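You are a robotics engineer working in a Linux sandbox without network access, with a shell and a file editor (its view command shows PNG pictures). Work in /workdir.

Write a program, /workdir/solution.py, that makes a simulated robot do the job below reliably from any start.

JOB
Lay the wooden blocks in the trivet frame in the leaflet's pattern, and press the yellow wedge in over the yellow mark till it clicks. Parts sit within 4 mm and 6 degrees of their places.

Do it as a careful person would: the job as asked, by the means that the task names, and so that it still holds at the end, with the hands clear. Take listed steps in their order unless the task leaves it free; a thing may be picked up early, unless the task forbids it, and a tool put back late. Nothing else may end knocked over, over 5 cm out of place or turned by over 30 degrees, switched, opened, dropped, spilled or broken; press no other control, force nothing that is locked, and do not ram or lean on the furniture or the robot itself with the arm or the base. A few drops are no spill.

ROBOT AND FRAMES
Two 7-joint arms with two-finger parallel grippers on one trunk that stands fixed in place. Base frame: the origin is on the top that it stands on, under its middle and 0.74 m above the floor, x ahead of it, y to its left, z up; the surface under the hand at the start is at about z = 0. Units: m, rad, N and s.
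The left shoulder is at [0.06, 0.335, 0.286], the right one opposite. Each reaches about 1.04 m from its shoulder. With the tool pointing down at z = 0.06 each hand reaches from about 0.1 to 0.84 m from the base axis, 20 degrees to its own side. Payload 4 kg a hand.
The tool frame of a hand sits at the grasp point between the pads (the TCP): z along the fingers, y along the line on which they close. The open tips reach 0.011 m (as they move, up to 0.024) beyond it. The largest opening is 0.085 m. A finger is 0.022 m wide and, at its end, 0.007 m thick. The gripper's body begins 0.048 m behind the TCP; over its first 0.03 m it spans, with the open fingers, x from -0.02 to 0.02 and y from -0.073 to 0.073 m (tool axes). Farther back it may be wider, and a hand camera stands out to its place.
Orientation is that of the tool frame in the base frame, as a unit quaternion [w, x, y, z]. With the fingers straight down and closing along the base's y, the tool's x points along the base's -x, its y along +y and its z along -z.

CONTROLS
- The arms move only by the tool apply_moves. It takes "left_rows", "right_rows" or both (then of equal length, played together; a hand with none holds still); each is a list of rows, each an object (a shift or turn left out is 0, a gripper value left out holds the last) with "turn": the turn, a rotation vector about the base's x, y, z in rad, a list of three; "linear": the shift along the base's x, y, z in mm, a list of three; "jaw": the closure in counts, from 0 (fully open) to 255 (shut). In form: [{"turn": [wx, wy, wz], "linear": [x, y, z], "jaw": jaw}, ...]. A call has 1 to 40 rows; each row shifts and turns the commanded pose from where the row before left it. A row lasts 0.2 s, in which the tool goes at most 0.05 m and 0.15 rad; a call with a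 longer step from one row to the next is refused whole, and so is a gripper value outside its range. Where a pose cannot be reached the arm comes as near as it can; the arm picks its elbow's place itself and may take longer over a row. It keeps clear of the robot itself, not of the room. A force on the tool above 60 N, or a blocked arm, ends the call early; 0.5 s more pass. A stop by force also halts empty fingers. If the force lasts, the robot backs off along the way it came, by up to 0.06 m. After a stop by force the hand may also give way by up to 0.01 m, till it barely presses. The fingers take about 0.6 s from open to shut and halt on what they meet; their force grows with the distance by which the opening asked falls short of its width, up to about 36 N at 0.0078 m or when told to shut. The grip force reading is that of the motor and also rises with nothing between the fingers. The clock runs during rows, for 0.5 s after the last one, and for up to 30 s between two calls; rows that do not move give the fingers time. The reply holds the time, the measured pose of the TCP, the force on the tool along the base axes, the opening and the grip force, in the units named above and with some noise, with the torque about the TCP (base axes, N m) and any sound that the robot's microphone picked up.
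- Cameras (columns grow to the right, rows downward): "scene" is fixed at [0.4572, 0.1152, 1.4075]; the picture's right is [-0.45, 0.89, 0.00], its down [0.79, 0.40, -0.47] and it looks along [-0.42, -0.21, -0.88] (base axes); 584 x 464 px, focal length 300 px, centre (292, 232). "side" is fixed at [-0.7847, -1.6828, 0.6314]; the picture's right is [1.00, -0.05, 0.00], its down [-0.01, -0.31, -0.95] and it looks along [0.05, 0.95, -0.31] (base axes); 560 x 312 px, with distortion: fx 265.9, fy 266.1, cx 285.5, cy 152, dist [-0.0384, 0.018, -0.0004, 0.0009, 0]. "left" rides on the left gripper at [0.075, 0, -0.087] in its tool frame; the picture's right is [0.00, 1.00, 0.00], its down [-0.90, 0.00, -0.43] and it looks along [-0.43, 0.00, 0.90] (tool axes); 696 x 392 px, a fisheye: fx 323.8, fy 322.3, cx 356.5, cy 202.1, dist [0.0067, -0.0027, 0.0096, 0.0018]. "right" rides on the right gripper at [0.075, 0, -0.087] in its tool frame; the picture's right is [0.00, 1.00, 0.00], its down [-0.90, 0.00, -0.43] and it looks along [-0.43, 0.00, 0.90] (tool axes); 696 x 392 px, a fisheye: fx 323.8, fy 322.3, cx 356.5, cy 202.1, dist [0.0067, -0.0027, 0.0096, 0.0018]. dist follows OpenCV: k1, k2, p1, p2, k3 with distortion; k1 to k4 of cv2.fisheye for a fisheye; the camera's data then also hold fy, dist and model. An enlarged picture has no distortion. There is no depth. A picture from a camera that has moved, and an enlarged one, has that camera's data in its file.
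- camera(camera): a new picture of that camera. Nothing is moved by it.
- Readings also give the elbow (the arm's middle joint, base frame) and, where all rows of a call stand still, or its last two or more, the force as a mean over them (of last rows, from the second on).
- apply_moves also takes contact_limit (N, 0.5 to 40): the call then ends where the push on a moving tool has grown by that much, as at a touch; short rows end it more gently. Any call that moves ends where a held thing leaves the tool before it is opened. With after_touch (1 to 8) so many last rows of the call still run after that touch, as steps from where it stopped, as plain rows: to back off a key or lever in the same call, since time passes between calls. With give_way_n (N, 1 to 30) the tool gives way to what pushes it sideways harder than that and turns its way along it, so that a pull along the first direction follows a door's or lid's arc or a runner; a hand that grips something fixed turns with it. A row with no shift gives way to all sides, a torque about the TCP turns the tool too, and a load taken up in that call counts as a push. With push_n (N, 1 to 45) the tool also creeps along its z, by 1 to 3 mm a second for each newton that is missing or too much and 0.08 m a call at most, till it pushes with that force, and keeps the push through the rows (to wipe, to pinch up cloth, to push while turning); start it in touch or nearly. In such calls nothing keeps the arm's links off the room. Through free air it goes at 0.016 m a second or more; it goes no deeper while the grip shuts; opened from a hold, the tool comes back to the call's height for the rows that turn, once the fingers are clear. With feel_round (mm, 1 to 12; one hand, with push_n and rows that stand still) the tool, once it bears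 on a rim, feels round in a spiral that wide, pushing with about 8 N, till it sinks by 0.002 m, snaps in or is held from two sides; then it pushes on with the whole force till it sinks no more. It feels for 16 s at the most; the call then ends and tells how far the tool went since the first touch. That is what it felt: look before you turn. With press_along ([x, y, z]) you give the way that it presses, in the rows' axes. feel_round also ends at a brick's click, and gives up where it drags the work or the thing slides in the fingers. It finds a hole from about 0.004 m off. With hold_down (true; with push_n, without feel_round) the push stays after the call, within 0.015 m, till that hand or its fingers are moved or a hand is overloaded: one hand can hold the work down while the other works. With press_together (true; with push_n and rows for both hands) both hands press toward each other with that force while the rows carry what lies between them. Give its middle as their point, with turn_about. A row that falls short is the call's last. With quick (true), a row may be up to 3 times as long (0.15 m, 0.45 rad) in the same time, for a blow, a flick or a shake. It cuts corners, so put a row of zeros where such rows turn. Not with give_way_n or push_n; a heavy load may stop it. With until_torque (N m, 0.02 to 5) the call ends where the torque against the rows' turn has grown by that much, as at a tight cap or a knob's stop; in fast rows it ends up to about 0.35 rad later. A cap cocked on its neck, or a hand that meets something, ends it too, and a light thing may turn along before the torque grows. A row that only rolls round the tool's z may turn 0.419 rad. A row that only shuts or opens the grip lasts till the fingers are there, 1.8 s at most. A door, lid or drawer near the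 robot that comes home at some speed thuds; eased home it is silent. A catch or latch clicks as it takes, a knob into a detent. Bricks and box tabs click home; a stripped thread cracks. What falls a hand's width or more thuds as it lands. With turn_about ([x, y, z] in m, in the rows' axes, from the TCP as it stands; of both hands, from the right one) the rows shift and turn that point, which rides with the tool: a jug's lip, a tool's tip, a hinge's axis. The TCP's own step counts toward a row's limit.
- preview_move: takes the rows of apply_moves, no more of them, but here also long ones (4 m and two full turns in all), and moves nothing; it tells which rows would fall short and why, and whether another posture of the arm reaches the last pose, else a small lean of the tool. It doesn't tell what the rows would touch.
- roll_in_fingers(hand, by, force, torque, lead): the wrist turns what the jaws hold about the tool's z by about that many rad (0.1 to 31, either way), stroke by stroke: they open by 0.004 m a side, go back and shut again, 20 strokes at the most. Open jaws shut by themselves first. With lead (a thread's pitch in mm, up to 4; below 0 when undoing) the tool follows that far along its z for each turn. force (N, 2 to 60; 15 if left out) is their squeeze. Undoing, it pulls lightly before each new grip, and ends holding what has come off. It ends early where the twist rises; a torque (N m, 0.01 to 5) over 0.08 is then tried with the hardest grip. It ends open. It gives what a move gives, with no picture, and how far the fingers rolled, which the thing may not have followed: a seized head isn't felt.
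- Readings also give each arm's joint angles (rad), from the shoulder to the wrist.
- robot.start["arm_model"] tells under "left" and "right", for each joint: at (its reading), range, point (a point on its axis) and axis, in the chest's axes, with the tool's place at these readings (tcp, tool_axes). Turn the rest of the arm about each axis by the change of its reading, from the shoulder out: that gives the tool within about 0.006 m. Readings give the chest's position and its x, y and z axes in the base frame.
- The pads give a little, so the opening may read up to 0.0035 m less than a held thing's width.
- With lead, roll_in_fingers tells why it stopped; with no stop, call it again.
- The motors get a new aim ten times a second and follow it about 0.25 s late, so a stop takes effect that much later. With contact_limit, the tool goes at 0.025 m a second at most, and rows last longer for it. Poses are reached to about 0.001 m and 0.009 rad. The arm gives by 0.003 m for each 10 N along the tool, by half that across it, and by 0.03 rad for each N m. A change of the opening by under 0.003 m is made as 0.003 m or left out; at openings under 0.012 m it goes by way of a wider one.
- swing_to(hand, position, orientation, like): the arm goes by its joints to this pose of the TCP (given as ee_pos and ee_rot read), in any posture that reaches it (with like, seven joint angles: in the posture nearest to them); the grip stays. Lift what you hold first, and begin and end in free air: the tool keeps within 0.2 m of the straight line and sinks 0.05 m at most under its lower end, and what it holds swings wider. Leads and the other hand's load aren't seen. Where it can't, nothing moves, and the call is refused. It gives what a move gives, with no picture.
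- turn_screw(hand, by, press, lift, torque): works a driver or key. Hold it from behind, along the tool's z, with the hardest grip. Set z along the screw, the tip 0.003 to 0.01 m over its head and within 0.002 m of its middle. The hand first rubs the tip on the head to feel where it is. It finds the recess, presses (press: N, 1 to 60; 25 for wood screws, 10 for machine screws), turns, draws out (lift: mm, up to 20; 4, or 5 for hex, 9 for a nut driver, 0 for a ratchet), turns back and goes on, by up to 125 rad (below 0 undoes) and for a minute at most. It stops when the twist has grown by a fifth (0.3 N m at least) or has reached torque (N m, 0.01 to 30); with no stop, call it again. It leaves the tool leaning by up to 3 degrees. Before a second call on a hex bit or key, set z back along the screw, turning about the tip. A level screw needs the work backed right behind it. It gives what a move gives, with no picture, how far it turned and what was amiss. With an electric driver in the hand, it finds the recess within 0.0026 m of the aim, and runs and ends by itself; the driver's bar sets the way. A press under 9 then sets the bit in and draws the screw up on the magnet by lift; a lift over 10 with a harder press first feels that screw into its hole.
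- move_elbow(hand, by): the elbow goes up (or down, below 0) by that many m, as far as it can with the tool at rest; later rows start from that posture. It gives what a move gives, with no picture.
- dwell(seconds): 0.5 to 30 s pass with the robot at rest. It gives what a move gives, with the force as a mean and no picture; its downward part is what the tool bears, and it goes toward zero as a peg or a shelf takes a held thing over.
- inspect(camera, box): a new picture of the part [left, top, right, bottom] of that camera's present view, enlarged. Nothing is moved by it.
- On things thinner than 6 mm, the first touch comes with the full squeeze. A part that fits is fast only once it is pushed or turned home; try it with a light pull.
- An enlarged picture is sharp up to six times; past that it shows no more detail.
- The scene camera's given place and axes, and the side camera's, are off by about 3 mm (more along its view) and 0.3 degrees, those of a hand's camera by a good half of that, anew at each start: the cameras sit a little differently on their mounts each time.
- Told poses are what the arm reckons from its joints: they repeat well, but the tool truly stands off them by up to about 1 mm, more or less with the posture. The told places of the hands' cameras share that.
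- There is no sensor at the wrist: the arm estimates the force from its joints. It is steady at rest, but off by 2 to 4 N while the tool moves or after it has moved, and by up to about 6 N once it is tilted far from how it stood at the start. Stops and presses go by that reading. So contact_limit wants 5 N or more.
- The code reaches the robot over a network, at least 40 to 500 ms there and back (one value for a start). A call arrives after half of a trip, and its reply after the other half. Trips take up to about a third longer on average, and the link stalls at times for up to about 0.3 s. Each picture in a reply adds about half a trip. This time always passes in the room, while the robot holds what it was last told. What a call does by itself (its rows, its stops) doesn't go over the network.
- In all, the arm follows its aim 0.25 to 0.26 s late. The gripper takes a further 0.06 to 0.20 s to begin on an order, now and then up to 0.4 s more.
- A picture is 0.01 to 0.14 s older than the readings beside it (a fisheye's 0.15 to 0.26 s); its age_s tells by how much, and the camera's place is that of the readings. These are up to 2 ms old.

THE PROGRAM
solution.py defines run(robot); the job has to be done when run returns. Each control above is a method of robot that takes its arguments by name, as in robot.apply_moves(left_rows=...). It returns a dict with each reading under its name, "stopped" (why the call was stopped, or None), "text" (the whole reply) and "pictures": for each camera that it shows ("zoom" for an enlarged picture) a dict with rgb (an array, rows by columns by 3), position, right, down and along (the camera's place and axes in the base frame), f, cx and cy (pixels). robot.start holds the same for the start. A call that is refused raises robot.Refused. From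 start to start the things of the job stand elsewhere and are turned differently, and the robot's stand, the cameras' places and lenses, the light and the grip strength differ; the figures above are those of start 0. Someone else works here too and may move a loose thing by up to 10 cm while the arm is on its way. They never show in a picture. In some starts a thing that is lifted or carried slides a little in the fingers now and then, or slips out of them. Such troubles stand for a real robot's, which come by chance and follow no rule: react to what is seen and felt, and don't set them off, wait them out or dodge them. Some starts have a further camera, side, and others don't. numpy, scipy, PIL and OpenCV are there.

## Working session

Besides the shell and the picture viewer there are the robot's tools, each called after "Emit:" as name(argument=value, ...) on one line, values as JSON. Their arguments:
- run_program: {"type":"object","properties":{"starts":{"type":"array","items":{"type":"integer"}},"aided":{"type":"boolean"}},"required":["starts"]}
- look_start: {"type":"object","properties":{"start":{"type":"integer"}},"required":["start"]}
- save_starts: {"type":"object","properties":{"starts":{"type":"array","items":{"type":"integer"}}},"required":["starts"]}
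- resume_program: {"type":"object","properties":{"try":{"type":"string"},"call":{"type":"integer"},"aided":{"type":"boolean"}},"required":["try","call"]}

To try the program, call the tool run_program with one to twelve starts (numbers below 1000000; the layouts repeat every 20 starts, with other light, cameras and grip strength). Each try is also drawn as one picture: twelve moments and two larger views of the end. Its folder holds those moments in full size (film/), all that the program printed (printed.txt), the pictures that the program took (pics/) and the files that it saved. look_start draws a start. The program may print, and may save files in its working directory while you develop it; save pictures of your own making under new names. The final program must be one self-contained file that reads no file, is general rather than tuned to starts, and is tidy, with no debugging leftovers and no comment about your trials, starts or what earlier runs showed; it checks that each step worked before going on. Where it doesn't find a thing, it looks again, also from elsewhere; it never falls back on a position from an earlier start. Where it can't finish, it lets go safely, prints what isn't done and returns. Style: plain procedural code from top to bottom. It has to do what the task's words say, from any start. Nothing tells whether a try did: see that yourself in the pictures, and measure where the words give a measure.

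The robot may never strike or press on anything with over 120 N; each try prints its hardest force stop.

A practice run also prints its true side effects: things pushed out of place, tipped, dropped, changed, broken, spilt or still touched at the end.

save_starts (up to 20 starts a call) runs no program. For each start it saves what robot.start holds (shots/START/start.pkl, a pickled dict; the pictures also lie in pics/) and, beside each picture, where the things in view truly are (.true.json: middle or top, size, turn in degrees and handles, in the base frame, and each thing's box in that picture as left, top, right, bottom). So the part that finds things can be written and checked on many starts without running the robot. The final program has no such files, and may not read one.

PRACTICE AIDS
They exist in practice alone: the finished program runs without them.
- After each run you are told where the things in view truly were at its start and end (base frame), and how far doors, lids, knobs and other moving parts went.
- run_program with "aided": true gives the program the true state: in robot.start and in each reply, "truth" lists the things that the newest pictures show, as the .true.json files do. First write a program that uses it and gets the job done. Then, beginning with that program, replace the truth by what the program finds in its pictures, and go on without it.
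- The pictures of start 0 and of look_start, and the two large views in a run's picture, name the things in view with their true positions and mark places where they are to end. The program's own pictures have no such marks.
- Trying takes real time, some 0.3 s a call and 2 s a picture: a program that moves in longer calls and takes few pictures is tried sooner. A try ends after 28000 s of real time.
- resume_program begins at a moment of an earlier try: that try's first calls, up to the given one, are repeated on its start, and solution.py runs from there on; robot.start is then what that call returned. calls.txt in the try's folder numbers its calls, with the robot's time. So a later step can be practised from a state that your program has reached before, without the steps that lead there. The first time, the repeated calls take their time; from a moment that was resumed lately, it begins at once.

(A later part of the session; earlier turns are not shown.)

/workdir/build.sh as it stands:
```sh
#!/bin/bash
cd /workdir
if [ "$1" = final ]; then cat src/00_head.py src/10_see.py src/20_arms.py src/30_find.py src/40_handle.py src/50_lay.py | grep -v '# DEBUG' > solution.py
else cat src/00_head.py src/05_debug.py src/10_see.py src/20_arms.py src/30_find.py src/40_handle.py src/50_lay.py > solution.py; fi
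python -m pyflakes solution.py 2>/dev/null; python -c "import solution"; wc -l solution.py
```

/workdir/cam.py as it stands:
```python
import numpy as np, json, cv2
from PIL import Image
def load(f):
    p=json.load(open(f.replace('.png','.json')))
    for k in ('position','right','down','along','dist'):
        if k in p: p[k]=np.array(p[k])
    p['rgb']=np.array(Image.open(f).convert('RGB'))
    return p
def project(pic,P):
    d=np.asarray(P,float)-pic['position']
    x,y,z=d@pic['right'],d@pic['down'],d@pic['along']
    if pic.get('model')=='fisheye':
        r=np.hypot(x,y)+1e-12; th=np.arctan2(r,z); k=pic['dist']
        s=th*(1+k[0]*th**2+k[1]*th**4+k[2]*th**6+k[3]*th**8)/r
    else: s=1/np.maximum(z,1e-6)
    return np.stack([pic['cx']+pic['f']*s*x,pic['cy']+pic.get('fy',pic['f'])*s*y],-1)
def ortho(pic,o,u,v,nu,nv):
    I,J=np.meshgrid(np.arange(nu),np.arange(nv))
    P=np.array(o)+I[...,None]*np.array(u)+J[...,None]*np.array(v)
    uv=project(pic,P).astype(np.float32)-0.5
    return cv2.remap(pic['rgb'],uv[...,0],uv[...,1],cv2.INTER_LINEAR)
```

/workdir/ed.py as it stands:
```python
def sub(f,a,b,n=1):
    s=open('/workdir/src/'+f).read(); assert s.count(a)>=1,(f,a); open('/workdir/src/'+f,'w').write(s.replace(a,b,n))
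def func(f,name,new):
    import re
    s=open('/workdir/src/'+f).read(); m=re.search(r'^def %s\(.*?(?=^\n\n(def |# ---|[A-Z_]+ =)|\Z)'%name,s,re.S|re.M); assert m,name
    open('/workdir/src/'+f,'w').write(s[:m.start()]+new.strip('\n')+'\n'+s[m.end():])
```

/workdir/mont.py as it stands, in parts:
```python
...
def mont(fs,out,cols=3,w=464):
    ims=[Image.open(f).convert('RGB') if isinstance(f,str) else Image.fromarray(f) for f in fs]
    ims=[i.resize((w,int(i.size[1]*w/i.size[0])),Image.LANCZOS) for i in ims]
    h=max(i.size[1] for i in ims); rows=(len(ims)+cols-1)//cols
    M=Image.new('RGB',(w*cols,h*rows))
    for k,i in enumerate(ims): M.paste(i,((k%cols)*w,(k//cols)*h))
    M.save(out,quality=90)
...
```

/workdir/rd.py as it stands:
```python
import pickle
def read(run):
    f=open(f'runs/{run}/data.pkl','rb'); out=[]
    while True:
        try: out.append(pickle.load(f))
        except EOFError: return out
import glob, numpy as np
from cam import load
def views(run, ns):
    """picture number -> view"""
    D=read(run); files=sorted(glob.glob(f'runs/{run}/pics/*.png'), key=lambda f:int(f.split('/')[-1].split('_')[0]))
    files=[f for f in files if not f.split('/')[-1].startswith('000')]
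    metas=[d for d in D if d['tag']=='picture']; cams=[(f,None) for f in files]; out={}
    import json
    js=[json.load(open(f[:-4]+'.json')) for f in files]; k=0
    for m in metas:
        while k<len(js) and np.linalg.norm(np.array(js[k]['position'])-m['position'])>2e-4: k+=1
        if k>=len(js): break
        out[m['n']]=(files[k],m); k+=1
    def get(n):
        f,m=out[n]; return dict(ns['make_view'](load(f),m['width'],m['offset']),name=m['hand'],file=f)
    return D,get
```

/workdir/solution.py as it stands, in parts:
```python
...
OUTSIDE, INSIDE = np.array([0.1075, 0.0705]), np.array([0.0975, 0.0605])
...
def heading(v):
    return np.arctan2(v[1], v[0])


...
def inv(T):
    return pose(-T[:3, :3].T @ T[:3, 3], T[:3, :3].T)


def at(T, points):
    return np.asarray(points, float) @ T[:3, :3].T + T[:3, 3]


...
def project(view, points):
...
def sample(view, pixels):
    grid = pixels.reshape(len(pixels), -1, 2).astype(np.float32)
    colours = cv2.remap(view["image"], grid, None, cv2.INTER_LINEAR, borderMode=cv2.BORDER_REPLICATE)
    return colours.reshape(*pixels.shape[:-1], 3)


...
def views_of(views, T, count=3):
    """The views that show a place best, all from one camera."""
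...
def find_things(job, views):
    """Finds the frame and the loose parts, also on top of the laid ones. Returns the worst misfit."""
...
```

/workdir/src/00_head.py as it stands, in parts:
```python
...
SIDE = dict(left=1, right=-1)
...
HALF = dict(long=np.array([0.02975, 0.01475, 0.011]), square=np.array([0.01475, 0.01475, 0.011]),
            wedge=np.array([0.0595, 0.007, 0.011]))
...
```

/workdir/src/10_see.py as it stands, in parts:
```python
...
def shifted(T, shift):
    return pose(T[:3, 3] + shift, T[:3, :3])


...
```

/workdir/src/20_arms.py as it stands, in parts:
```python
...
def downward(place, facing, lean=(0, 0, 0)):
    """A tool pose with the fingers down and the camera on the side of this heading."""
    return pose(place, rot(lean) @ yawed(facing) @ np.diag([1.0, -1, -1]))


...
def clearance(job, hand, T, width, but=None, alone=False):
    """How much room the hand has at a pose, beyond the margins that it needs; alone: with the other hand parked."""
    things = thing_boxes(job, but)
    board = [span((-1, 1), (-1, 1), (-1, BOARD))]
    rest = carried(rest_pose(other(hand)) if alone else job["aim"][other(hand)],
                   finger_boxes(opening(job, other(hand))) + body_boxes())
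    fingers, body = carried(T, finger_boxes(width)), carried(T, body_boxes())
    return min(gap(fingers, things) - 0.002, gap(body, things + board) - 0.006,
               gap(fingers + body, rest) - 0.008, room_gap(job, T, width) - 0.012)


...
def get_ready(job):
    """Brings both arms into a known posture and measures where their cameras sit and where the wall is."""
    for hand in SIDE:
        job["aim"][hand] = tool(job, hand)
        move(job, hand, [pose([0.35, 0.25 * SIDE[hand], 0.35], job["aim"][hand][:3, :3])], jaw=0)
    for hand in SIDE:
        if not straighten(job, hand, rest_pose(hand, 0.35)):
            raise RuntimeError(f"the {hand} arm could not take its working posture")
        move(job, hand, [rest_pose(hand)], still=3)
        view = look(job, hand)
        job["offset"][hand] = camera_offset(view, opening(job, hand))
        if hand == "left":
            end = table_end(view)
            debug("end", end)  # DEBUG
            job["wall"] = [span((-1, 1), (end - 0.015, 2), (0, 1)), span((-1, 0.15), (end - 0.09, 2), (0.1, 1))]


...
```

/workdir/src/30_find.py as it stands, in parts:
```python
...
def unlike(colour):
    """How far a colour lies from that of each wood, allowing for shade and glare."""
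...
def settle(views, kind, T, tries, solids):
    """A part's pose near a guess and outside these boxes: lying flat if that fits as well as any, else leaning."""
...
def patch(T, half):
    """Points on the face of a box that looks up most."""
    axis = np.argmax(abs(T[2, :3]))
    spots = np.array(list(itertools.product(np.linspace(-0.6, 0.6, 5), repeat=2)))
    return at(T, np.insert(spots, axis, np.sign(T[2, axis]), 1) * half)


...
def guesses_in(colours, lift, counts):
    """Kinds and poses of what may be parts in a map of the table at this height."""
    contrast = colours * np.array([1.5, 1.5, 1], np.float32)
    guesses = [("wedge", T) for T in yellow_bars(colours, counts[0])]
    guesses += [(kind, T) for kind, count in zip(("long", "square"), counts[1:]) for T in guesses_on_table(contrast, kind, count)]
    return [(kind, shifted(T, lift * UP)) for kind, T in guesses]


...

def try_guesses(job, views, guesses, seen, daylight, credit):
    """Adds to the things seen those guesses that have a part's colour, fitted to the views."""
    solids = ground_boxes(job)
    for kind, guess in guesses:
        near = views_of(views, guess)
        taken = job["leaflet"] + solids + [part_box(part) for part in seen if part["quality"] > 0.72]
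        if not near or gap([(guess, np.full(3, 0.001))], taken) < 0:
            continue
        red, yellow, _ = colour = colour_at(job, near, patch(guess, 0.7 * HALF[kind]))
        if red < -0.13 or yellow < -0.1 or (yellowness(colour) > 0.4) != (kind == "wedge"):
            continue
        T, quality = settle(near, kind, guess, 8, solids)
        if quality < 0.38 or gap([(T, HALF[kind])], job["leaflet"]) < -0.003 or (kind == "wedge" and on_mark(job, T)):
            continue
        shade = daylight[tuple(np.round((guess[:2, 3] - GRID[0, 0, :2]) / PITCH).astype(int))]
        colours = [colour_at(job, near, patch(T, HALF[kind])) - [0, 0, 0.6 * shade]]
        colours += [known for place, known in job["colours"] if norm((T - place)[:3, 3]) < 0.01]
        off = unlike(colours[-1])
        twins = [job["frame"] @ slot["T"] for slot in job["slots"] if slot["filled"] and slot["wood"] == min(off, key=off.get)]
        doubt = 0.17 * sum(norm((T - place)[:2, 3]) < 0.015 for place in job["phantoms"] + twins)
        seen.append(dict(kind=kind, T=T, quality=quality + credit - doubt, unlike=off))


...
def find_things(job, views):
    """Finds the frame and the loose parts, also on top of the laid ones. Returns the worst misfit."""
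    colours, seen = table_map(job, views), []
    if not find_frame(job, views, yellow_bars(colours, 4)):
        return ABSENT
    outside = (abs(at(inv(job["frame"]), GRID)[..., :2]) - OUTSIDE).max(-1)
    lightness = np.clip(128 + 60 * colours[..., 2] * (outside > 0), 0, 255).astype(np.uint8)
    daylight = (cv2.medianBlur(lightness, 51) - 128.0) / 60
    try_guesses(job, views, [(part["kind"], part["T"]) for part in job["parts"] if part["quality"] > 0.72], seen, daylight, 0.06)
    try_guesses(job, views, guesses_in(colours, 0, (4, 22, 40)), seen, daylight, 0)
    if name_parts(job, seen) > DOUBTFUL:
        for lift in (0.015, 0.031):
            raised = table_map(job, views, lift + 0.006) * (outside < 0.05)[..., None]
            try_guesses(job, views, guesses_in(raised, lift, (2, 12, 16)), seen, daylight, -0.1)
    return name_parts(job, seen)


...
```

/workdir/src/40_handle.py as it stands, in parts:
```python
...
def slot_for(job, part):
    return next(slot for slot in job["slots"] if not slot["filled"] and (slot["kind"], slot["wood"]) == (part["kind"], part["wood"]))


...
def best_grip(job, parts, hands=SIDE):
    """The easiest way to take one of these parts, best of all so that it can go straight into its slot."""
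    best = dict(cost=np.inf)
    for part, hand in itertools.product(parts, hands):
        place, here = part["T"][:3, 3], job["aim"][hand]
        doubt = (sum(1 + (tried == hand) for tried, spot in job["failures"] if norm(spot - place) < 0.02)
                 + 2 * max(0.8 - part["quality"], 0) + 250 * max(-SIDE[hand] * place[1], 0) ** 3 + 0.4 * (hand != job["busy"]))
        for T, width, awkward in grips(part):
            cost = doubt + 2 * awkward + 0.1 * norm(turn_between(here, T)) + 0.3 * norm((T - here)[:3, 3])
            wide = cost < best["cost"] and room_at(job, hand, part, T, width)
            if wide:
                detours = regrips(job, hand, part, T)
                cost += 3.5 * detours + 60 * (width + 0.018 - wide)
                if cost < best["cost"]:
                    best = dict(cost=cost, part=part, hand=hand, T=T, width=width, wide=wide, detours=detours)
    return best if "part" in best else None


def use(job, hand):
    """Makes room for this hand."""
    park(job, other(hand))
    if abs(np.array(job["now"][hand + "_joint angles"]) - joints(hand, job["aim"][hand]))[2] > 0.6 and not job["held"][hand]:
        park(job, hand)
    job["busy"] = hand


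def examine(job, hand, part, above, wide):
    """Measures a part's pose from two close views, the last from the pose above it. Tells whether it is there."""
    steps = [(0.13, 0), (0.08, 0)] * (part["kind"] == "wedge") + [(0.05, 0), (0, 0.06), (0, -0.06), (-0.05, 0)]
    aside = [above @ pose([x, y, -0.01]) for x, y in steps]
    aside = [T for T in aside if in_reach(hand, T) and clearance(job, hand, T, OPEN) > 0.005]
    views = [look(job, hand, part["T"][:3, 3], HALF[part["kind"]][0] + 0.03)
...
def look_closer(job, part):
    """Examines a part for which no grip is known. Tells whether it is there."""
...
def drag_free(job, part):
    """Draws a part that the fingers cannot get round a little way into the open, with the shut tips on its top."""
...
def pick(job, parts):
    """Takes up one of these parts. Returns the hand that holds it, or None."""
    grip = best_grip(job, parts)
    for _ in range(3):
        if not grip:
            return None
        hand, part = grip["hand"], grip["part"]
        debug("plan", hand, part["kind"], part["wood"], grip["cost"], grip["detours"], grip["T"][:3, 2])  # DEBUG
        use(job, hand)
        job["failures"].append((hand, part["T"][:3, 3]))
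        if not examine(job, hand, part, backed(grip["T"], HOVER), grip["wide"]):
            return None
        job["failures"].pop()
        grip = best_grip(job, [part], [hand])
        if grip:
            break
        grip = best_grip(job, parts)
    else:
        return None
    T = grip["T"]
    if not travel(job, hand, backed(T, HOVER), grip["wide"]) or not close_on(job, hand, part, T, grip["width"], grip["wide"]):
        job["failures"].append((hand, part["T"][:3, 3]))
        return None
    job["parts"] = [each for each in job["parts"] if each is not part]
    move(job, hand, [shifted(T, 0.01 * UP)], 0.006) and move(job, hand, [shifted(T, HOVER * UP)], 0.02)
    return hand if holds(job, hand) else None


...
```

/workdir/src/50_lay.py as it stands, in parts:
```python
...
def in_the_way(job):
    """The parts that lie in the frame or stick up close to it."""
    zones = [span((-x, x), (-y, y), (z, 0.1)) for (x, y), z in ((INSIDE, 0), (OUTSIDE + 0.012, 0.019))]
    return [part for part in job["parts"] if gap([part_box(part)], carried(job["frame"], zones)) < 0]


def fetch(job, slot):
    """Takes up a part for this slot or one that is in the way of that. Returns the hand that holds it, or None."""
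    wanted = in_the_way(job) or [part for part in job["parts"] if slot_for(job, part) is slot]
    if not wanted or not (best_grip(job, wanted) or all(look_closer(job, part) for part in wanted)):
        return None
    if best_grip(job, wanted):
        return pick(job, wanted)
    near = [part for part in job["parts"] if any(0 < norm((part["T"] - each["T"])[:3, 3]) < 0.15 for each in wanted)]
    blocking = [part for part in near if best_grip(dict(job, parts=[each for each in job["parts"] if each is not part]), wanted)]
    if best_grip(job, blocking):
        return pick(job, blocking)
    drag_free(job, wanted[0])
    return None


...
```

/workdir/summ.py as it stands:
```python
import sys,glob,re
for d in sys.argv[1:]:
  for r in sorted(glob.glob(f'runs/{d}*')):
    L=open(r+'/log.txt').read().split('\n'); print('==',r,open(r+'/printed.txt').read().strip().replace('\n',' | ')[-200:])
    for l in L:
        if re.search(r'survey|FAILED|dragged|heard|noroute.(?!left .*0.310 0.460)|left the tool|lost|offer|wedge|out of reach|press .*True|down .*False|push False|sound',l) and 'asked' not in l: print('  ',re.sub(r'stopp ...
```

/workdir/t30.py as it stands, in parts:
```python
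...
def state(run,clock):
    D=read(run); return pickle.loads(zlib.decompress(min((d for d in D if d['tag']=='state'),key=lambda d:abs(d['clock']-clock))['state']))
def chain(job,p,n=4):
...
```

```bash
cd /workdir; python - <<'E'
from ed import *
func('20_arms.py','rest_pose','''
def rest_pose(hand):
    return downward([0.41, 0.33 * SIDE[hand], 0.44], -SIDE[hand] * np.pi / 2)
''')
sub('20_arms.py','rest_pose(hand, 0.35)','shifted(rest_pose(hand), [-0.05, 0, -0.09])')
sub('40_handle.py','''width=width, wide=wide, detours=detours)
    return best if "part" in best else None
''','''width=width, wide=wide, detours=detours)
    return best if "part" in best else None


def next_grip(job, wanted):
    """The best grip on one of these parts or, if they are hemmed in, on a neighbour that is in the fingers' way."""
    def cost_without(neighbour):
        grip = best_grip(dict(job, parts=[part for part in job["parts"] if part is not neighbour]), wanted)
        return grip["cost"] if grip else np.inf

    grip = best_grip(job, wanted)
    cost = grip["cost"] if grip else np.inf
    if cost < 7:
        return grip
    near = [part for part in job["parts"] if any(0 < norm((part["T"] - each["T"])[:3, 3]) < 0.15 for each in wanted)]
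    return best_grip(job, [part for part in near if cost_without(part) < cost - 3]) or grip
''')
sub('40_handle.py','''    """Takes up one of these parts. Returns the hand that holds it, or None."""
    grip = best_grip(job, parts)
    for _ in range(3):
        if not grip:
            return None
''','''    """Takes up one of these parts or one that is in the way of that. Returns the hand that holds it, or None."""
    for _ in range(4):
        grip = next_grip(job, parts)
        if not grip:
            drag_free(job, parts[0])
            return None
''')
sub('40_handle.py','''            break
        grip = best_grip(job, parts)
''','''            break
''')
func('50_lay.py','fetch','''
def fetch(job, slot):
    """Takes up a part for this slot, but first any that is in the way. Returns the hand that holds it, or None."""
    wanted = in_the_way(job) or [part for part in job["parts"] if slot_for(job, part) is slot]
    if wanted and (best_grip(job, wanted) or all(look_closer(job, part) for part in wanted)):
        return pick(job, wanted)
    return None
''')
E
./build.sh; cat > t36.py <<'E'
from t30 import *
job=state('020_start62',650); 
job['aim']={h:rest_pose(h) for h in SIDE}
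slot=[s for s in job['slots'] if not s['filled']][0]
w=[p for p in job['parts'] if slot_for(job,p) is slot]
t=time.time(); g=next_grip(job,w); print(time.time()-t,g['part']['kind'],g['part']['T'][:3,3],g['cost'],g['hand'])
job['parts']=[p for p in job['parts'] if p is not g['part']]
chain(job,w[0])
E
python t36.py; python summ.py 020_start73 | tail -22; grep -n "state 13" -A30 runs/020_start73/log.txt | cut -c1-150 | head -60
```

```text
1533 solution.py
0.5591039657592773 long [ 0.21 -0.37  0.02] 4.9347769869977975 right
   square [ 0.15 -0.38  0.01] [-0.  0.  1.] ('right', np.float64(4.85), array([-0.44,  0.19, -0.88]), np.float64(0.0295), 1) 0.2 s
      put [ 0.36 -0.1   0.02] [0. 0. 1.] tool [-0.    0.48 -0.88] True 0.2 s
   square [ 0.36 -0.1   0.02] [0. 0. 1.] ('left', np.float64(0.83), array([ 0.,  0., -1.]), np.float64(0.0295), 0) 0.1 s
   680 p90 lost left 0
   680 p90 FAILED step
   736 p98 noroute left [0.360 0.330 0.440] [0.370 0.500 0.200]
   766 p107 survey 17 9 [0.265 -0.073 0.018]
   890 p119 down 10.3 False [-0.3 -6.8 10.1]
   890 p119 lost right 0
   890 p119 FAILED step
   954 p127 noroute left [0.360 0.330 0.440] [0.370 0.500 0.200]
   984 p136 survey 17 7 [0.265 -0.074 0.018]
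   1129 p149 lost left 0
   1129 p149 FAILED step
   1160 p157 survey 8 4 [0.265 -0.074 0.018]
   1319 p171 down 8.47 False [1.7 -6.9 14.1]
   1319 p171 lost left 0
   1319 p171 FAILED step
   1381 p179 noroute left [0.360 0.330 0.440] [0.370 0.500 0.200]
   1412 p188 survey 17 2 [0.265 -0.074 0.018]
   1450 p188 push False [6.4 -0.3 -1.1] 0
   1453 p189 plan right wedge yellow 0.154 0 [0.246 0.081 -0.966]
   1460 p191 examine wedge yellow right [0.421 -0.079 0.021] [0.000 0.000 1.000] 0.762 [-1.8 -1.3 -6.4]
   1492 p193 reply right None ['heard: snap']
   1492 p193 press -1.68 [-2.6, -3.0, 17.8] True
241:1264 p165 state 13 1264.50
242-1264 p165 plan left long walnut 4.23 1 [-0.188 0.228 -0.955]
243-1271 p167 examine long walnut left [0.219 0.273 0.021] [0.000 -0.000 1.000] 0.872 [-1.1 1.2 -2.5]
244-1271 p167 colour [0.095 0.014 -0.422] [3.7 2.7 1.5]
245-1277 p167 grip 0.0296 [0.918 0.228 0.292]
246-1285 p168 slid 0.00338 [0.8 -0.0 2.2] -1.37
247-1285 p168 held 0.928 [1.6 -0.0 0.5] [0.029 0.142 0.069]
248-1291 p168 aside [0.402 0.039 0.019]
249:1293 p168 state 13 1292.70
250-1293 p168 plan left long walnut 0.176 0 [-0.003 -0.000 -1.000]
251-1301 p170 examine long walnut left [0.400 0.040 0.021] [-0.000 0.000 1.000] 0.829 [-2.1 0.7 2.3]
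252-1301 p170 colour [0.200 0.084 -0.879] [4.8 2.9 0.7]
253-1308 p170 grip 0.0597 [0.141 -0.383 0.594]
254-1313 p171 slid 0.00841 [-0.2 0.1 2.3] 0.592
255-1313 p171 held 0.875 [0.889 -0.256 0.700] [-0.0 1.0 0.0]
256-1313 p171 frame 0.889 [-0.090 0.676 0.018] [0.021 -0.029 0.313]
257-1313 p171 FORCED drop long walnut 0.015 0 7
258-1319 p171 reply left stopped in row 6 (left hand): the force on the tool changed by as much as was asked; the c []
259-1319 p171 down 8.47 False [1.7 -6.9 14.1]
260-1319 p171 lost left 0
261-1319 p171 FAILED step
262-1381 p179 noroute left [0.360 0.330 0.440] [0.370 0.500 0.200]
263-1412 p188 survey 17 2 [0.265 -0.074 0.018]
264:1412 p188 state 13 1412.50
265-1450 p188 reply right stopped in row 11 (right hand): the force on the tool changed by as much as was asked; the []
266-1450 p188 push False [6.4 -0.3 -1.1] 0
267-1453 p189 frame 0.775 [-0.417 -0.517 0.175] [0.012 -0.009 -0.110]
268-1453 p189 slot 0.399 [0.3 0.2 -1.0] [-0.5 -1.5] -1
269-1453 p189 state 14 1453.20
270-1453 p189 plan right wedge yellow 0.154 0 [0.246 0.081 -0.966]
271-1460 p191 examine wedge yellow right [0.421 -0.079 0.021] [0.000 0.000 1.000] 0.762 [-1.8 -1.3 -6.4]
272-1468 p191 grip 0.0133 [0.269 -0.840 -0.008]
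273-1474 p192 slid 0.0137 [0.1 0.0 3.1] 1.24
274-1474 p192 held 0.858 [0.317 0.177 0.252] [0.045 -0.190 -0.040]
275-1474 p192 frame 0.718 [0.077 0.287 0.015] [-0.033 -0.053 0.057]
276-1478 p192 down 5.86 True [-0.447 0.365 0.196]
277-1484 p193 frame 0.731 [0.244 -0.347 0.065] [-0.021 -0.032 0.027]
278-1484 p193 slot 0.958 [-0.0 -0.6 5.2] [0.119 0.521 -0.071]
279-1488 p193 reply right stopped in row 8 (right hand): the force on the tool changed by as much as was asked; the  []
280-1488 p193 press 0.421 [1.5, -3.2, 2.8] False
281-1490 p193 press -0.579 [0.0, -2.3, 9.6] False
282-1492 p193 reply right None ['heard: snap']
283-1492 p193 press -1.68 [-2.6, -3.0, 17.8] True
```

```bash
cd /workdir; cat t17.py; cat t18.py; for r in 63 65 48 60; do python summ.py 020_start$r | grep -v noroute | head -42 | tail -30; done
```

```text
"""re-runs the finder on each survey of the given runs"""
from solution import *
from rd import *; from lib_truth import truth
import sys,re,zlib,pickle,time,solution
from multiprocessing import Pool
cv2.setNumThreads(1); np.set_printoptions(precision=3,suppress=True,linewidth=150)
def one(a):
    run,k=a; D,get=views(run,globals()); s=int(re.search(r'start(\d+)',run).group(1))%20
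    d=[d for d in D if d['tag']=='survey'][k]; st=[pickle.loads(zlib.decompress(e['state'])) for e in D if e['tag']=='state' and e['n']>=d['n']]
    st=(st or [pickle.loads(zlib.decompress(e['state'])) for e in D if e['tag']=='state'][-1:])[0]
    nv=int([l.split()[3] for l in open(f'runs/{run}/log.txt') if ' survey ' in l][k]); V=[]; n=d['n']
    while len(V)<nv:
        if 'dist' in get(n): V.append(get(n))
        n-=1
    prev=[e for e in D if e['tag']=='state' and e['n']<d['n']]; prev=pickle.loads(zlib.decompress(prev[-1]['state']))['parts'] if prev else []
    job=dict(st,parts=prev,colours=[],phantoms=[],slots=d['slots'],frame=None if k==0 else d['frame']); t=time.time(); log=[]
    old=solution.name_parts
    def np_(job,seen): r=old(job,seen); log.append(round(float(r),1)); return r
    solution.name_parts=np_
    ok=find_things(job,V); solution.name_parts=old; out=f"{run} {k} t{time.time()-t:.0f} {ok} {log}"
    for p in job['parts']:
        x=min(truth(s),key=lambda x:norm(p['T'][:3,3]-x['centre'])); e=norm(p['T'][:3,3]-x['centre'])
        good=e<.008 and p['kind'] in x['name'] and (p['wood'] in x['name'] or p['kind']=='wedge')
        same=any(norm((p['T']-o['T'])[:3,3])<.006 and o['wood']==p['wood'] for o in d['parts'])
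        if not good and (k==0 or not same): out+=f" | {p['kind']} {p['wood']} {p['T'][:3,3]} q{p['quality']:.2f} {np.array(list(p['unlike'].values())).round(1)}"
    return out
if __name__=='__main__':
    jobs=[]
    for a in sys.argv[1:]:
        run,_,ks=a.partition(':'); n=sum(' survey ' in l for l in open(f'runs/{run}/log.txt'))
        jobs+=[(run,k) for k in (map(int,ks.split(',')) if ks else range(n))]
    for r in Pool(2).imap(one,jobs): print(r,flush=True)
"""t18.py RUN K: reruns the finder on survey K and draws old (red) and new (green) parts on the table map"""
from solution import *
from rd import *; from mont import mont
import sys,re,zlib,pickle,solution
from PIL import Image
np.set_printoptions(precision=3,suppress=True,linewidth=150)
ims=[]
for a in sys.argv[1:]:
    run,k=a.split(':'); k=int(k); D,get=views(run,globals())
    d=[d for d in D if d['tag']=='survey'][k]; S=[e for e in D if e['tag']=='state']
    st=pickle.loads(zlib.decompress(([e for e in S if e['n']>=d['n']] or S[-1:])[0]['state']))
    nv=int([l.split()[3] for l in open(f'runs/{run}/log.txt') if ' survey ' in l][k]); V=[]; n=d['n']
    while len(V)<nv:
        if 'dist' in get(n): V.append(get(n))
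        n-=1
    prev=[e for e in D if e['tag']=='state' and e['n']<d['n']]; prev=pickle.loads(zlib.decompress(prev[-1]['state']))['parts'] if prev else []
    job=dict(st,parts=prev,colours=[],phantoms=[],slots=d['slots'],frame=None if k==0 else d['frame'])
    find_things(job,V)
    tot=0;w=1e-9;pl=GRID+.012*UP
    for v in V:
        sh=(np.minimum(ndimage.distance_transform_edt(in_sight(v,pl))/15,1)*np.exp(-25*norm(pl[...,:2]-v['eye'][:2],axis=2)/v['eye'][2]))[...,None]
        tot=tot+sh*sample(v,project(v,pl)); w=w+sh*1.0
    im=cv2.resize((tot/(w-1e-9+1e-30)).clip(0,255).astype(np.uint8),None,fx=2,fy=2)
    for P,c in((d['parts'],(255,0,0)),(job['parts'],(0,255,0))):
        for p in P:
            o=[q for q in (job['parts'] if P is d['parts'] else d['parts']) if norm((p['T']-q['T'])[:3,3])<.006 and q['wood']==p['wood']]
            if not o: print(a,'old' if P is d['parts'] else 'new',p['kind'],p['wood'],p['T'][:3,3],p['T'][2,:3],round(p['quality'],2))
            pts=(at(p['T'],np.array([[1,1,1],[1,-1,1],[-1,-1,1],[-1,1,1]])*HALF[p['kind']])[:,:2]-GRID[0,0,:2])/PITCH*2
            cv2.polylines(im,[pts[:,::-1].round().astype(np.int32)],True,c if not o else (0,0,255),1)
    ims.append(im[::-1,::-1][:520,100:1150])
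Image.fromarray(np.vstack(ims)).save('/tmp/a.png')
   879 p115 down 8.57 False [0.6 -7.7 9.7]
   879 p115 lost right 0
   879 p115 FAILED step
   907 p123 survey 8 6 [0.284 0.068 0.019]
   1195 p154 lost left 0
   1195 p154 FAILED step
   1221 p162 survey 8 2 [0.284 0.068 0.019]
   1248 p163 FAILED step
   1274 p171 survey 8 2 [0.284 0.069 0.018]
   1302 p172 FAILED step
   1330 p180 survey 8 2 [0.284 0.069 0.018]
   1356 p181 FAILED step
   1382 p189 survey 8 2 [0.284 0.068 0.019]
   1407 p190 FAILED step
   1433 p198 survey 8 2 [0.284 0.068 0.019]
   1470 p200 dragged [-0.000 -0.025 0.000] 0
   1470 p200 FAILED step
   1496 p208 survey 8 2 [0.284 0.069 0.018]
   1520 p209 FAILED step
   1546 p217 survey 8 2 [0.284 0.068 0.018]
   1573 p218 FAILED step
   1600 p226 survey 8 2 [0.284 0.069 0.019]
   1639 p228 dragged [-0.000 -0.025 0.000] 0
   1639 p228 FAILED step
   1666 p236 survey 8 2 [0.284 0.068 0.019]
   1692 p237 FAILED step
   1720 p245 survey 8 2 [0.284 0.069 0.019]
   1747 p246 FAILED step
   1773 p254 survey 8 2 [0.284 0.068 0.018]
   1798 p255 FAILED step
   405 p57 lost right 0
   405 p57 FAILED step
   542 p79 survey 22 13 [0.284 -0.130 0.018]
   690 p93 lost left 0
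   690 p93 FAILED step
   715 p100 survey 7 11 [0.284 -0.130 0.018]
   808 p108 down 8.67 False [-0.2 -7.7 8.7]
   808 p108 lost left 0
   808 p108 FAILED step
   838 p114 survey 6 11 [0.284 -0.130 0.018]
   1058 p139 down 7.38 False [-1.7 -7.5 0.2]
   1061 p139 FAILED step
   1061 p139 lost right 0
   1088 p146 survey 7 6 [0.284 -0.130 0.017]
   1123 p148 dragged [-0.013 -0.022 0.000] 0
   1123 p148 FAILED step
   1152 p155 survey 7 6 [0.284 -0.130 0.018]
   1292 p168 lost right 0
   1292 p168 FAILED step
   1319 p175 survey 7 4 [0.284 -0.130 0.017]
   1349 p177 reply right  2 (right hand): the held thing left the tool; 
   1349 p177 lost right 0.0277
   1349 p177 FAILED step
   1374 p184 survey 7 4 [0.284 -0.130 0.017]
   1555 p200 lost left 0
   1555 p200 FAILED step
   1579 p207 survey 7 2 [0.284 -0.130 0.017]
   1598 p207 reply right None ['right hand out of reach, approached as far as the arm can: row 4 (row 4: joint 4 at its end (1 i
   1598 p207 push False [0.5 3.0 8.2] 0
   1601 p208 FAILED step
   907 p115 lost left 0
   907 p115 FAILED step
   934 p123 survey 8 5 [0.258 -0.060 0.019]
   1082 p137 down 7.6 False [0.8 -8.2 17.1]
   1082 p137 lost left 0
   1082 p137 FAILED step
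   1176 p155 survey 18 3 [0.260 -0.058 0.018]
   1199 p155 push False [5.6 -2.0 -0.2] 0
   1254 p161 lost left 0
   1254 p161 FAILED step
   1281 p169 survey 8 2 [0.260 -0.058 0.018]
   1313 p171 dragged [-0.013 -0.022 0.000] 0
   1313 p171 FAILED step
   1404 p189 survey 18 2 [0.260 -0.058 0.018]
   1438 p191 dragged [-0.000 -0.025 0.000] 0
   1438 p191 FAILED step
   1532 p209 survey 18 2 [0.260 -0.058 0.018]
   1586 p214 FAILED step
   1684 p232 survey 18 2 [0.260 -0.058 0.018]
   1742 p237 FAILED step
   1837 p255 survey 18 2 [0.260 -0.058 0.018]
   1894 p260 FAILED step
   1984 p278 survey 18 2 [0.260 -0.058 0.018]
   2035 p283 FAILED step
   2123 p301 survey 18 2 [0.260 -0.058 0.018]
   2177 p306 FAILED step
   2212 p314 survey 8 2 [0.260 -0.058 0.018]
   2238 p316 dragged [-0.022 -0.012 0.000] 0
   2238 p316 FAILED step
   2267 p324 survey 8 2 [0.260 -0.058 0.018]
   794 p103 FAILED step
   826 p111 survey 8 5 [0.266 -0.025 0.019]
   860 p113 FAILED step
   892 p121 survey 8 5 [0.266 -0.025 0.019]
   914 p123 FAILED step
   943 p131 survey 8 5 [0.266 -0.025 0.019]
   965 p133 FAILED step
   995 p141 survey 8 5 [0.266 -0.025 0.019]
   1018 p143 FAILED step
   1047 p151 survey 8 5 [0.266 -0.025 0.019]
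   1071 p153 FAILED step
   1102 p161 survey 8 5 [0.266 -0.025 0.019]
   1274 p178 down 9.69 False [-1.3 -7.2 15.1]
   1274 p178 lost right 0
   1274 p178 FAILED step
   1302 p186 survey 8 2 [0.266 -0.025 0.019]
   1339 p188 FAILED step
   1432 p206 survey 18 2 [0.266 -0.025 0.019]
   1475 p208 lost right 0
   1478 p208 FAILED step
   1563 p226 survey 18 2 [0.266 -0.025 0.019]
   1606 p228 FAILED step
   1695 p246 survey 18 2 [0.266 -0.025 0.019]
   1736 p248 FAILED step
   1826 p266 survey 18 2 [0.266 -0.025 0.019]
   1870 p268 FAILED step
   1951 p286 survey 18 2 [0.266 -0.025 0.019]
   1992 p288 FAILED step
   2074 p306 survey 18 2 [0.266 -0.025 0.019]
   2115 p308 FAILED step
```

```bash
cd /workdir; cat > t37.py <<'E'
"""t37.py RUN:K ...: reruns the finder, lists candidates near the frame, draws the frame's surroundings"""
from solution import *
from rd import *; from mont import mont
import sys,re,zlib,pickle,solution
from PIL import Image
from multiprocessing import Pool
cv2.setNumThreads(1)
np.set_printoptions(precision=3,suppress=True,linewidth=150)
def load_survey(run,k):
    D,get=views(run,globals())
    d=[d for d in D if d['tag']=='survey'][k]; S=[e for e in D if e['tag']=='state']
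    st=pickle.loads(zlib.decompress(([e for e in S if e['n']>=d['n']] or S[-1:])[0]['state']))
    nv=int([l.split()[3] for l in open(f'runs/{run}/log.txt') if ' survey ' in l][k]); V=[]; n=d['n']
    while len(V)<nv:
        if 'dist' in get(n): V.append(get(n))
        n-=1
    prev=[e for e in D if e['tag']=='state' and e['n']<d['n']]; prev=pickle.loads(zlib.decompress(prev[-1]['state']))['parts'] if prev else []
    return dict(st,parts=prev,colours=[],phantoms=[],slots=d['slots'],frame=None if k==0 else d['frame']),V
def one(a):
    run,k=a.split(':'); job,V=load_survey(run,int(k)); S=[]
    old=solution.name_parts
    def np_(job,seen): r=old(job,seen); S[:]=seen; return r+(0 if len(sys.argv)>20 else 10)
    solution.name_parts=np_; r=find_things(job,V)-10; solution.name_parts=old
    out=[f'{a} {len(V)} views {r:.1f} filled {sum(s["filled"] for s in job["slots"])}']
    for p in sorted(S,key=lambda p:-p['quality']):
        T=inv(job['frame'])@p['T']
        if (abs(T[:2,3])<OUTSIDE+.03).all() and p['kind']!='wedge' and p['quality']>.3:
            ch=any(q['T'] is p['T'] for q in job['parts'])
            out.append(f"  {'*' if ch else ' '} {p['kind']:6s} {(T[:3,3]*1000).round()} {T[2,:3].round(1)} {np.degrees(heading(T[:3,0])):.0f} q{p['quality']:.2f} {np.array(list(p['unlike'].values())).round(1)}")
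    v=views_of(V,job['frame'],1)[0]; g=np.stack(np.meshgrid(np.arange(-.15,.15,.0006),np.arange(.11,-.11,-.0006),.022),-1)[:,:,0]
    im=(255*(sample(v,project(v,at(job['frame'],g)))/255).clip(0,1)**.7).astype(np.uint8)
    return out[:9],im
if __name__=='__main__':
    R=Pool(2).map(one,sys.argv[1:])
    for o,_ in R: print('\n'.join(o))
    mont([im for _,im in R],'/tmp/a.png',3,500)
E
for r in 63 65 48 60; do grep " survey " runs/020_start$r/log.txt | awk '{printf "%d:%s ", NR-1,$1} END{print ""}'; done
```

```text
0:109 1:238 2:604 3:665 4:907 5:1221 6:1274 7:1330 8:1382 9:1433 10:1496 11:1546 12:1600 13:1666 14:1720 15:1773 16:1828 17:1886 
0:55 1:180 2:285 3:342 4:542 5:715 6:838 7:1088 8:1152 9:1319 10:1374 11:1579 12:1633 13:1692 14:1752 15:1815 16:1873 17:1937 18:1996 19:2061 20:2122 21:2181 22:2237 23:2290 
0:49 1:182 2:620 3:828 4:934 5:1176 6:1281 7:1404 8:1532 9:1684 10:1837 11:1984 12:2123 13:2212 14:2267 15:2399 16:2516 17:2615 18:2737 
0:46 1:126 2:222 3:462 4:826 5:892 6:943 7:995 8:1047 9:1102 10:1302 11:1432 12:1563 13:1695 14:1826 15:1951 16:2074 17:2197 18:2323 19:2472 20:2596 21:2718 22:2890 
```

```bash
cd /workdir; python t37.py 020_start63:5 020_start65:11 020_start48:6 020_start60:10 020_start60:11 020_start60:4
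```

```text
020_start63:5 8 views 1.1 filled 13
  * long   [ 50. -44.  10.] [-0.  0.  1.] 180 q0.95 [6.7 4.3 2.3]
    square [38. 17. 32.] [-0. -0.  1.] 90 q0.64 [4.9 2.8 1.2]
    long   [23. 17. 30.] [-0.  0.  1.] 180 q0.62 [5.  2.9 1.3]
    long   [ 54. -43.  26.] [-0.   0.9 -0.4] 180 q0.58 [6.7 4.3 2.2]
    square [ 66. -14.  31.] [-0.2 -0.   1. ] 90 q0.52 [7.1 1.4 4.7]
    long   [ 24. -12.  30.] [-0.  0.  1.] 179 q0.52 [1.8 5.  4.6]
    square [ 39. -40.  41.] [-0.9  0.1 -0.4] -100 q0.52 [7.  4.4 2.3]
    long   [51. 44. 32.] [-0.  0.  1.] -178 q0.50 [9.  0.8 7. ]
020_start65:11 7 views 2.0 filled 13
  * long   [ 49. -45.   6.] [0. 0. 1.] 180 q0.76 [4.2 3.3 1.8]
    square [-81.  18.  36.] [-0.  0.  1.] 90 q0.66 [2.3 5.7 4.9]
    long   [-11.  24.  34.] [0. 0. 1.] 180 q0.60 [3.2 2.4 2.1]
    square [-81. -10.  33.] [-0.  0.  1.] 91 q0.55 [6.1 1.9 4.1]
    long   [-68.  44.  34.] [0. 0. 1.] 179 q0.48 [3.3 2.4 2.5]
    long   [ 52. -45.  34.] [-0.1 -0.2  1. ] -178 q0.47 [4.4 3.4 1.6]
    long   [47. 44. 30.] [0. 0. 1.] 180 q0.45 [6.5 2.9 5.7]
    long   [-67. -40.  32.] [0. 0. 1.] -179 q0.42 [2.4 9.1 7.7]
020_start48:6 8 views 2.2 filled 13
  * long   [ 52. -44.  12.] [0.  0.3 0.9] 179 q0.74 [6.  4.  1.9]
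    square [54. 37. 34.] [0. 0. 1.] 99 q0.46 [3.6 2.5 1.3]
    long   [-35. -15.  32.] [0.  0.2 1. ] 180 q0.44 [3.4 2.5 1.8]
    square [-81.  -9.  34.] [-0.1  0.1  1. ] 91 q0.43 [7.6 1.5 5.6]
    square [-49. -36.  47.] [ 0.  -0.2  1. ] 179 q0.42 [2.1 7.3 6.2]
    long   [ 52. -43.  25.] [-0.   0.9 -0.4] -180 q0.41 [6. 4. 2.]
    square [-82.  18.  23.] [0. 0. 1.] 89 q0.41 [1.2 6.4 5.8]
    square [-55.  46.  33.] [-0.1  0.1  1. ] 90 q0.40 [4.3 2.8 0.8]
020_start60:10 8 views 2.6 filled 13
  * long   [24. 15. 30.] [0. 0. 1.] -180 q0.67 [3.6 2.3 1.5]
    square [10. 15. 31.] [-0. -0.  1.] 0 q0.61 [3.6 2.3 1.5]
    square [38. 52. 37.] [-1.   0.1  0.1] 137 q0.57 [8.9 1.3 7.6]
    square [-77. -14.  37.] [-0.   0.9 -0.5] 91 q0.54 [8.1 1.6 6.5]
    long   [ 55. -38.  42.] [0. 0. 1.] -179 q0.54 [4.1 2.5 1. ]
    square [ 8. 49. 32.] [-0.   0.1  1. ] 91 q0.53 [1.3 6.6 5.9]
    long   [-30. -13.  36.] [0. 0. 1.] 180 q0.51 [3.8 2.3 1.4]
    long   [ 53. -42.  12.] [0.  0.3 1. ] 180 q0.50 [4.1 2.5 1. ]
020_start60:11 18 views 3.9 filled 13
    square [70. 49. 29.] [-0.  0.  1.] 90 q0.47 [8.2 2.  7.1]
  * long   [ 57. -43.  21.] [0.1 0.2 1. ] 180 q0.46 [4.3 2.6 0.9]
    long   [ 57. -43.  21.] [0.1 0.2 1. ] 180 q0.46 [4.3 2.6 0.9]
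    square [-40. -12.  31.] [-0.  0.  1.] 91 q0.38 [4.1 2.3 1.3]
    long   [-23. -12.  32.] [0. 0. 1.] -179 q0.36 [3.9 2.5 1.2]
    long   [24. 21. 26.] [0. 0. 1.] -180 q0.35 [4.4 2.6 0.9]
    square [ 67. -13.  39.] [-0.  0.  1.] 89 q0.34 [5.8 2.  3.9]
    long   [ 22. -12.  30.] [0. 0. 1.] 180 q0.34 [1.9 6.1 5.3]
020_start60:4 8 views 2.6 filled 10
  * square [ 78. -13.  24.] [-0.  0.  1.] 88 q0.71 [5.9 2.2 4.2]
    square [ 78. -14.  22.] [-0.  0.  1.] 87 q0.70 [5.8 2.2 4.2]
    square [39. 14. 41.] [-0. -0.  1.] 0 q0.66 [3.6 2.3 1.6]
    long   [25. 15. 33.] [0. 0. 1.] -180 q0.62 [3.6 2.3 1.6]
    square [-52.  48.  32.] [ 0.1 -0.   1. ] -0 q0.56 [4.1 2.5 1. ]
    square [ 38. -15.  30.] [ 0.1 -0.1  1. ] -1 q0.56 [2.3 6.2 5.2]
    square [ 8. 49. 39.] [-0.   0.1  1. ] 91 q0.55 [1.3 6.2 5.6]
    square [-74. -14.  44.] [-0.   0.1  1. ] 90 q0.52 [8.  1.6 6.4]
```

View /tmp/a.png

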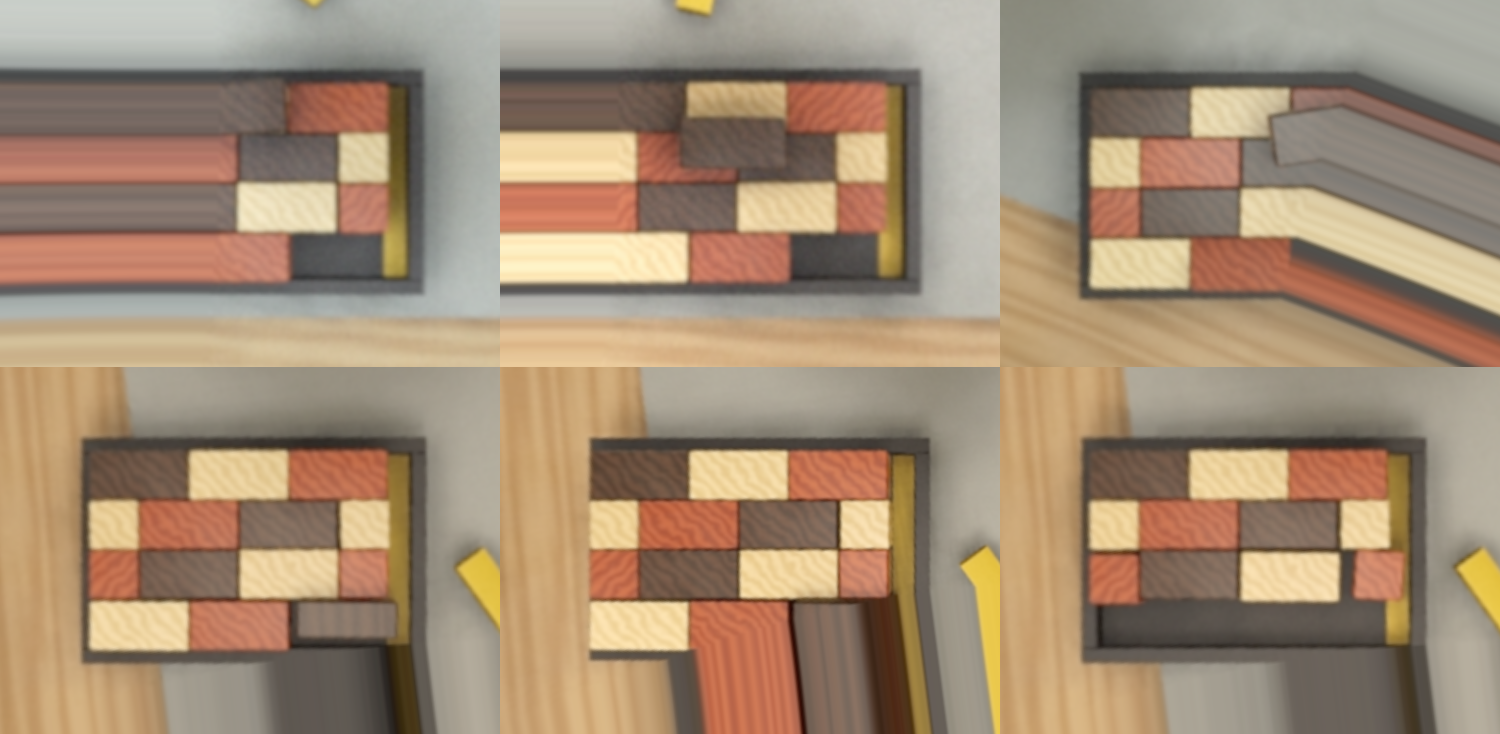

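```bash
cd /workdir; python - <<'E'
from ed import *
sub('30_find.py','''def try_guesses(job, views, guesses, seen, daylight, credit):''','''def looks_laid(job, view, kind, T, colour):
    """Whether laid blocks of this colour lie behind all of what seems to be a part's top."""
    off = unlike(colour)
    eye, spots = at(inv(job["frame"]), view["eye"]), at(inv(job["frame"]) @ T, patch(np.eye(4), HALF[kind] * [1.3, 1.3, 1]))
    spots = eye + (spots - eye) * (2 * HALF[kind][2] - eye[2]) / (spots[:, 2:] - eye[2])
    behind = [(abs(spots - slot["T"][:3, 3]) < HALF[slot["kind"]] + 0.001).all(1)
              for slot in job["slots"] if slot["filled"] and slot["wood"] == min(off, key=off.get)]
    return np.any(behind, 0).mean() > 0.75


def try_guesses(job, views, guesses, seen, daylight, credit):''')
sub('30_find.py','''            continue
        T, quality = settle(near, kind, guess, 8, solids)''','''            continue
        if looks_laid(job, near[0], kind, guess, colour):
            continue
        T, quality = settle(near, kind, guess, 8, solids)''')
sub('30_find.py','''        off = unlike(colours[-1])
        twins = [job["frame"] @ slot["T"] for slot in job["slots"] if slot["filled"] and slot["wood"] == min(off, key=off.get)]
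        doubt = 0.17 * sum(norm((T - place)[:2, 3]) < 0.015 for place in job["phantoms"] + twins)
        seen.append(dict(kind=kind, T=T, quality=quality + credit - doubt, unlike=off))''','''        doubt = sum(norm((T - place)[:3, 3]) < 0.015 for place in job["phantoms"]) + 2 * looks_laid(job, near[0], kind, T, colours[0])
        seen.append(dict(kind=kind, T=T, quality=quality + credit - 0.17 * doubt, unlike=unlike(colours[-1])))''')
sub('30_find.py','guesses_in(raised, lift, (2, 12, 16))','guesses_in(raised, lift, (2, 24, 28))')
E
./build.sh; time python t37.py 020_start63:5 020_start65:11 020_start48:6 020_start60:10 020_start60:11 020_start60:4
```

```text
1543 solution.py
020_start63:5 8 views 1.1 filled 13
  * long   [ 50. -44.  10.] [-0.  0.  1.] 180 q0.95 [6.7 4.3 2.3]
    long   [ 54. -43.  26.] [-0.   0.9 -0.4] 180 q0.58 [6.7 4.3 2.2]
    long   [66.  0. 32.] [-0. -0.  1.] 90 q0.56 [6.4 2.2 4.7]
    long   [-82.   0.  19.] [-0. -0.  1.] 90 q0.52 [5.1 3.  3.9]
    square [ 39. -40.  41.] [-0.9  0.1 -0.4] -100 q0.52 [7.  4.4 2.3]
    long   [-10.  44.  41.] [-0.  0.  1.] -180 q0.49 [4.3 2.7 1. ]
    square [-20.  44.  41.] [-0.  0.  1.] -174 q0.44 [4.2 2.6 1. ]
    long   [-38.  45.  31.] [-0.  0.  1.] -178 q0.43 [4.7 3.2 0.7]
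020_start65:11 7 views 2.0 filled 13
  * long   [ 49. -45.   6.] [0. 0. 1.] 180 q0.76 [4.2 3.3 1.8]
    long   [-81.   2.  36.] [-0.  0.  1.] 90 q0.73 [5.7 2.  3.9]
    long   [-11.  24.  34.] [0. 0. 1.] 180 q0.60 [3.2 2.4 2.1]
    square [-26.  25.  35.] [-0.  0.  1.] 90 q0.58 [3.2 2.4 2.1]
    long   [-68.  44.  34.] [0. 0. 1.] 179 q0.48 [3.3 2.4 2.5]
    long   [ 52. -45.  34.] [-0.1 -0.2  1. ] -178 q0.47 [4.4 3.4 1.6]
    square [ 41. -41.  27.] [-1.   0.1 -0.3] -114 q0.41 [4.1 3.3 1.8]
    long   [79. 15. 39.] [0. 0. 1.] -179 q0.30 [2.5 6.4 5.4]
020_start48:6 8 views 2.2 filled 13
  * long   [ 52. -44.  12.] [0.  0.3 0.9] 179 q0.74 [6.  4.  1.9]
    long   [-82.   3.  22.] [0. 0. 1.] 89 q0.56 [4.4 3.6 3.8]
    square [54. 37. 34.] [0. 0. 1.] 99 q0.46 [3.6 2.5 1.3]
    long   [67.  3. 28.] [0. 0. 1.] 90 q0.42 [2.2 4.  3.1]
    long   [ 52. -43.  25.] [-0.   0.9 -0.4] -180 q0.41 [6. 4. 2.]
    long   [66. 33. 40.] [0. 0. 1.] 90 q0.37 [2.7 3.6 2.4]
    square [ 39. -43.  33.] [-0.2  0.1  1. ] 89 q0.34 [6.4 4.2 2. ]
020_start60:10 8 views 3.4 filled 13
    long   [-78.  -0.  23.] [-0.  0.  1.] 91 q0.65 [6.  3.  4.9]
  * long   [ 55. -38.  42.] [0. 0. 1.] -179 q0.54 [4.1 2.5 1. ]
    long   [ 53. -42.  12.] [0.  0.3 1. ] 180 q0.50 [4.1 2.5 1. ]
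    long   [67.  4. 33.] [-0.  0.  1.] 91 q0.46 [2.  5.7 5. ]
    square [ 40. -37.  43.] [-0.1  1.  -0.2] 1 q0.44 [4.  2.5 1.1]
    long   [-93.  98.  21.] [0.2 0.9 0.3] 92 q0.32 [1.2 5.3 4.5]
020_start60:11 18 views 3.9 filled 13
  * long   [ 57. -43.  21.] [0.1 0.2 1. ] 180 q0.46 [4.3 2.6 0.9]
    long   [ 57. -43.  21.] [0.1 0.2 1. ] 180 q0.46 [4.3 2.6 0.9]
    long   [-74.  -1.  33.] [-0.  0.  1.] 91 q0.43 [5.4 3.4 4.7]
    long   [68. -0. 20.] [-0.  0.  1.] 91 q0.39 [5.4 2.4 3.9]
020_start60:4 8 views 2.6 filled 10
  * square [ 78. -13.  24.] [-0.  0.  1.] 88 q0.71 [5.9 2.2 4.2]
    square [ 78. -14.  22.] [-0.  0.  1.] 87 q0.70 [5.8 2.2 4.2]
    long   [-74.  -1.  31.] [-0.  0.  1.] 91 q0.68 [6.1 2.8 4.9]
    long   [ 79. -29.  24.] [ 0.2 -0.1  1. ] 93 q0.41 [3.8 5.  2.4]
    long   [-58. -45.  21.] [-0. -0.  1.] 0 q0.38 [8.  4.9 2.3]
    long   [73.  2. 30.] [-0.  0.  1.] 106 q0.34 [1.8 4.1 3.9]
    long   [-93.  98.  20.] [0.2 0.9 0.3] 92 q0.32 [1.2 5.3 4.5]
real	1m20.169s
user	2m26.651s
sys	0m2.518s
```

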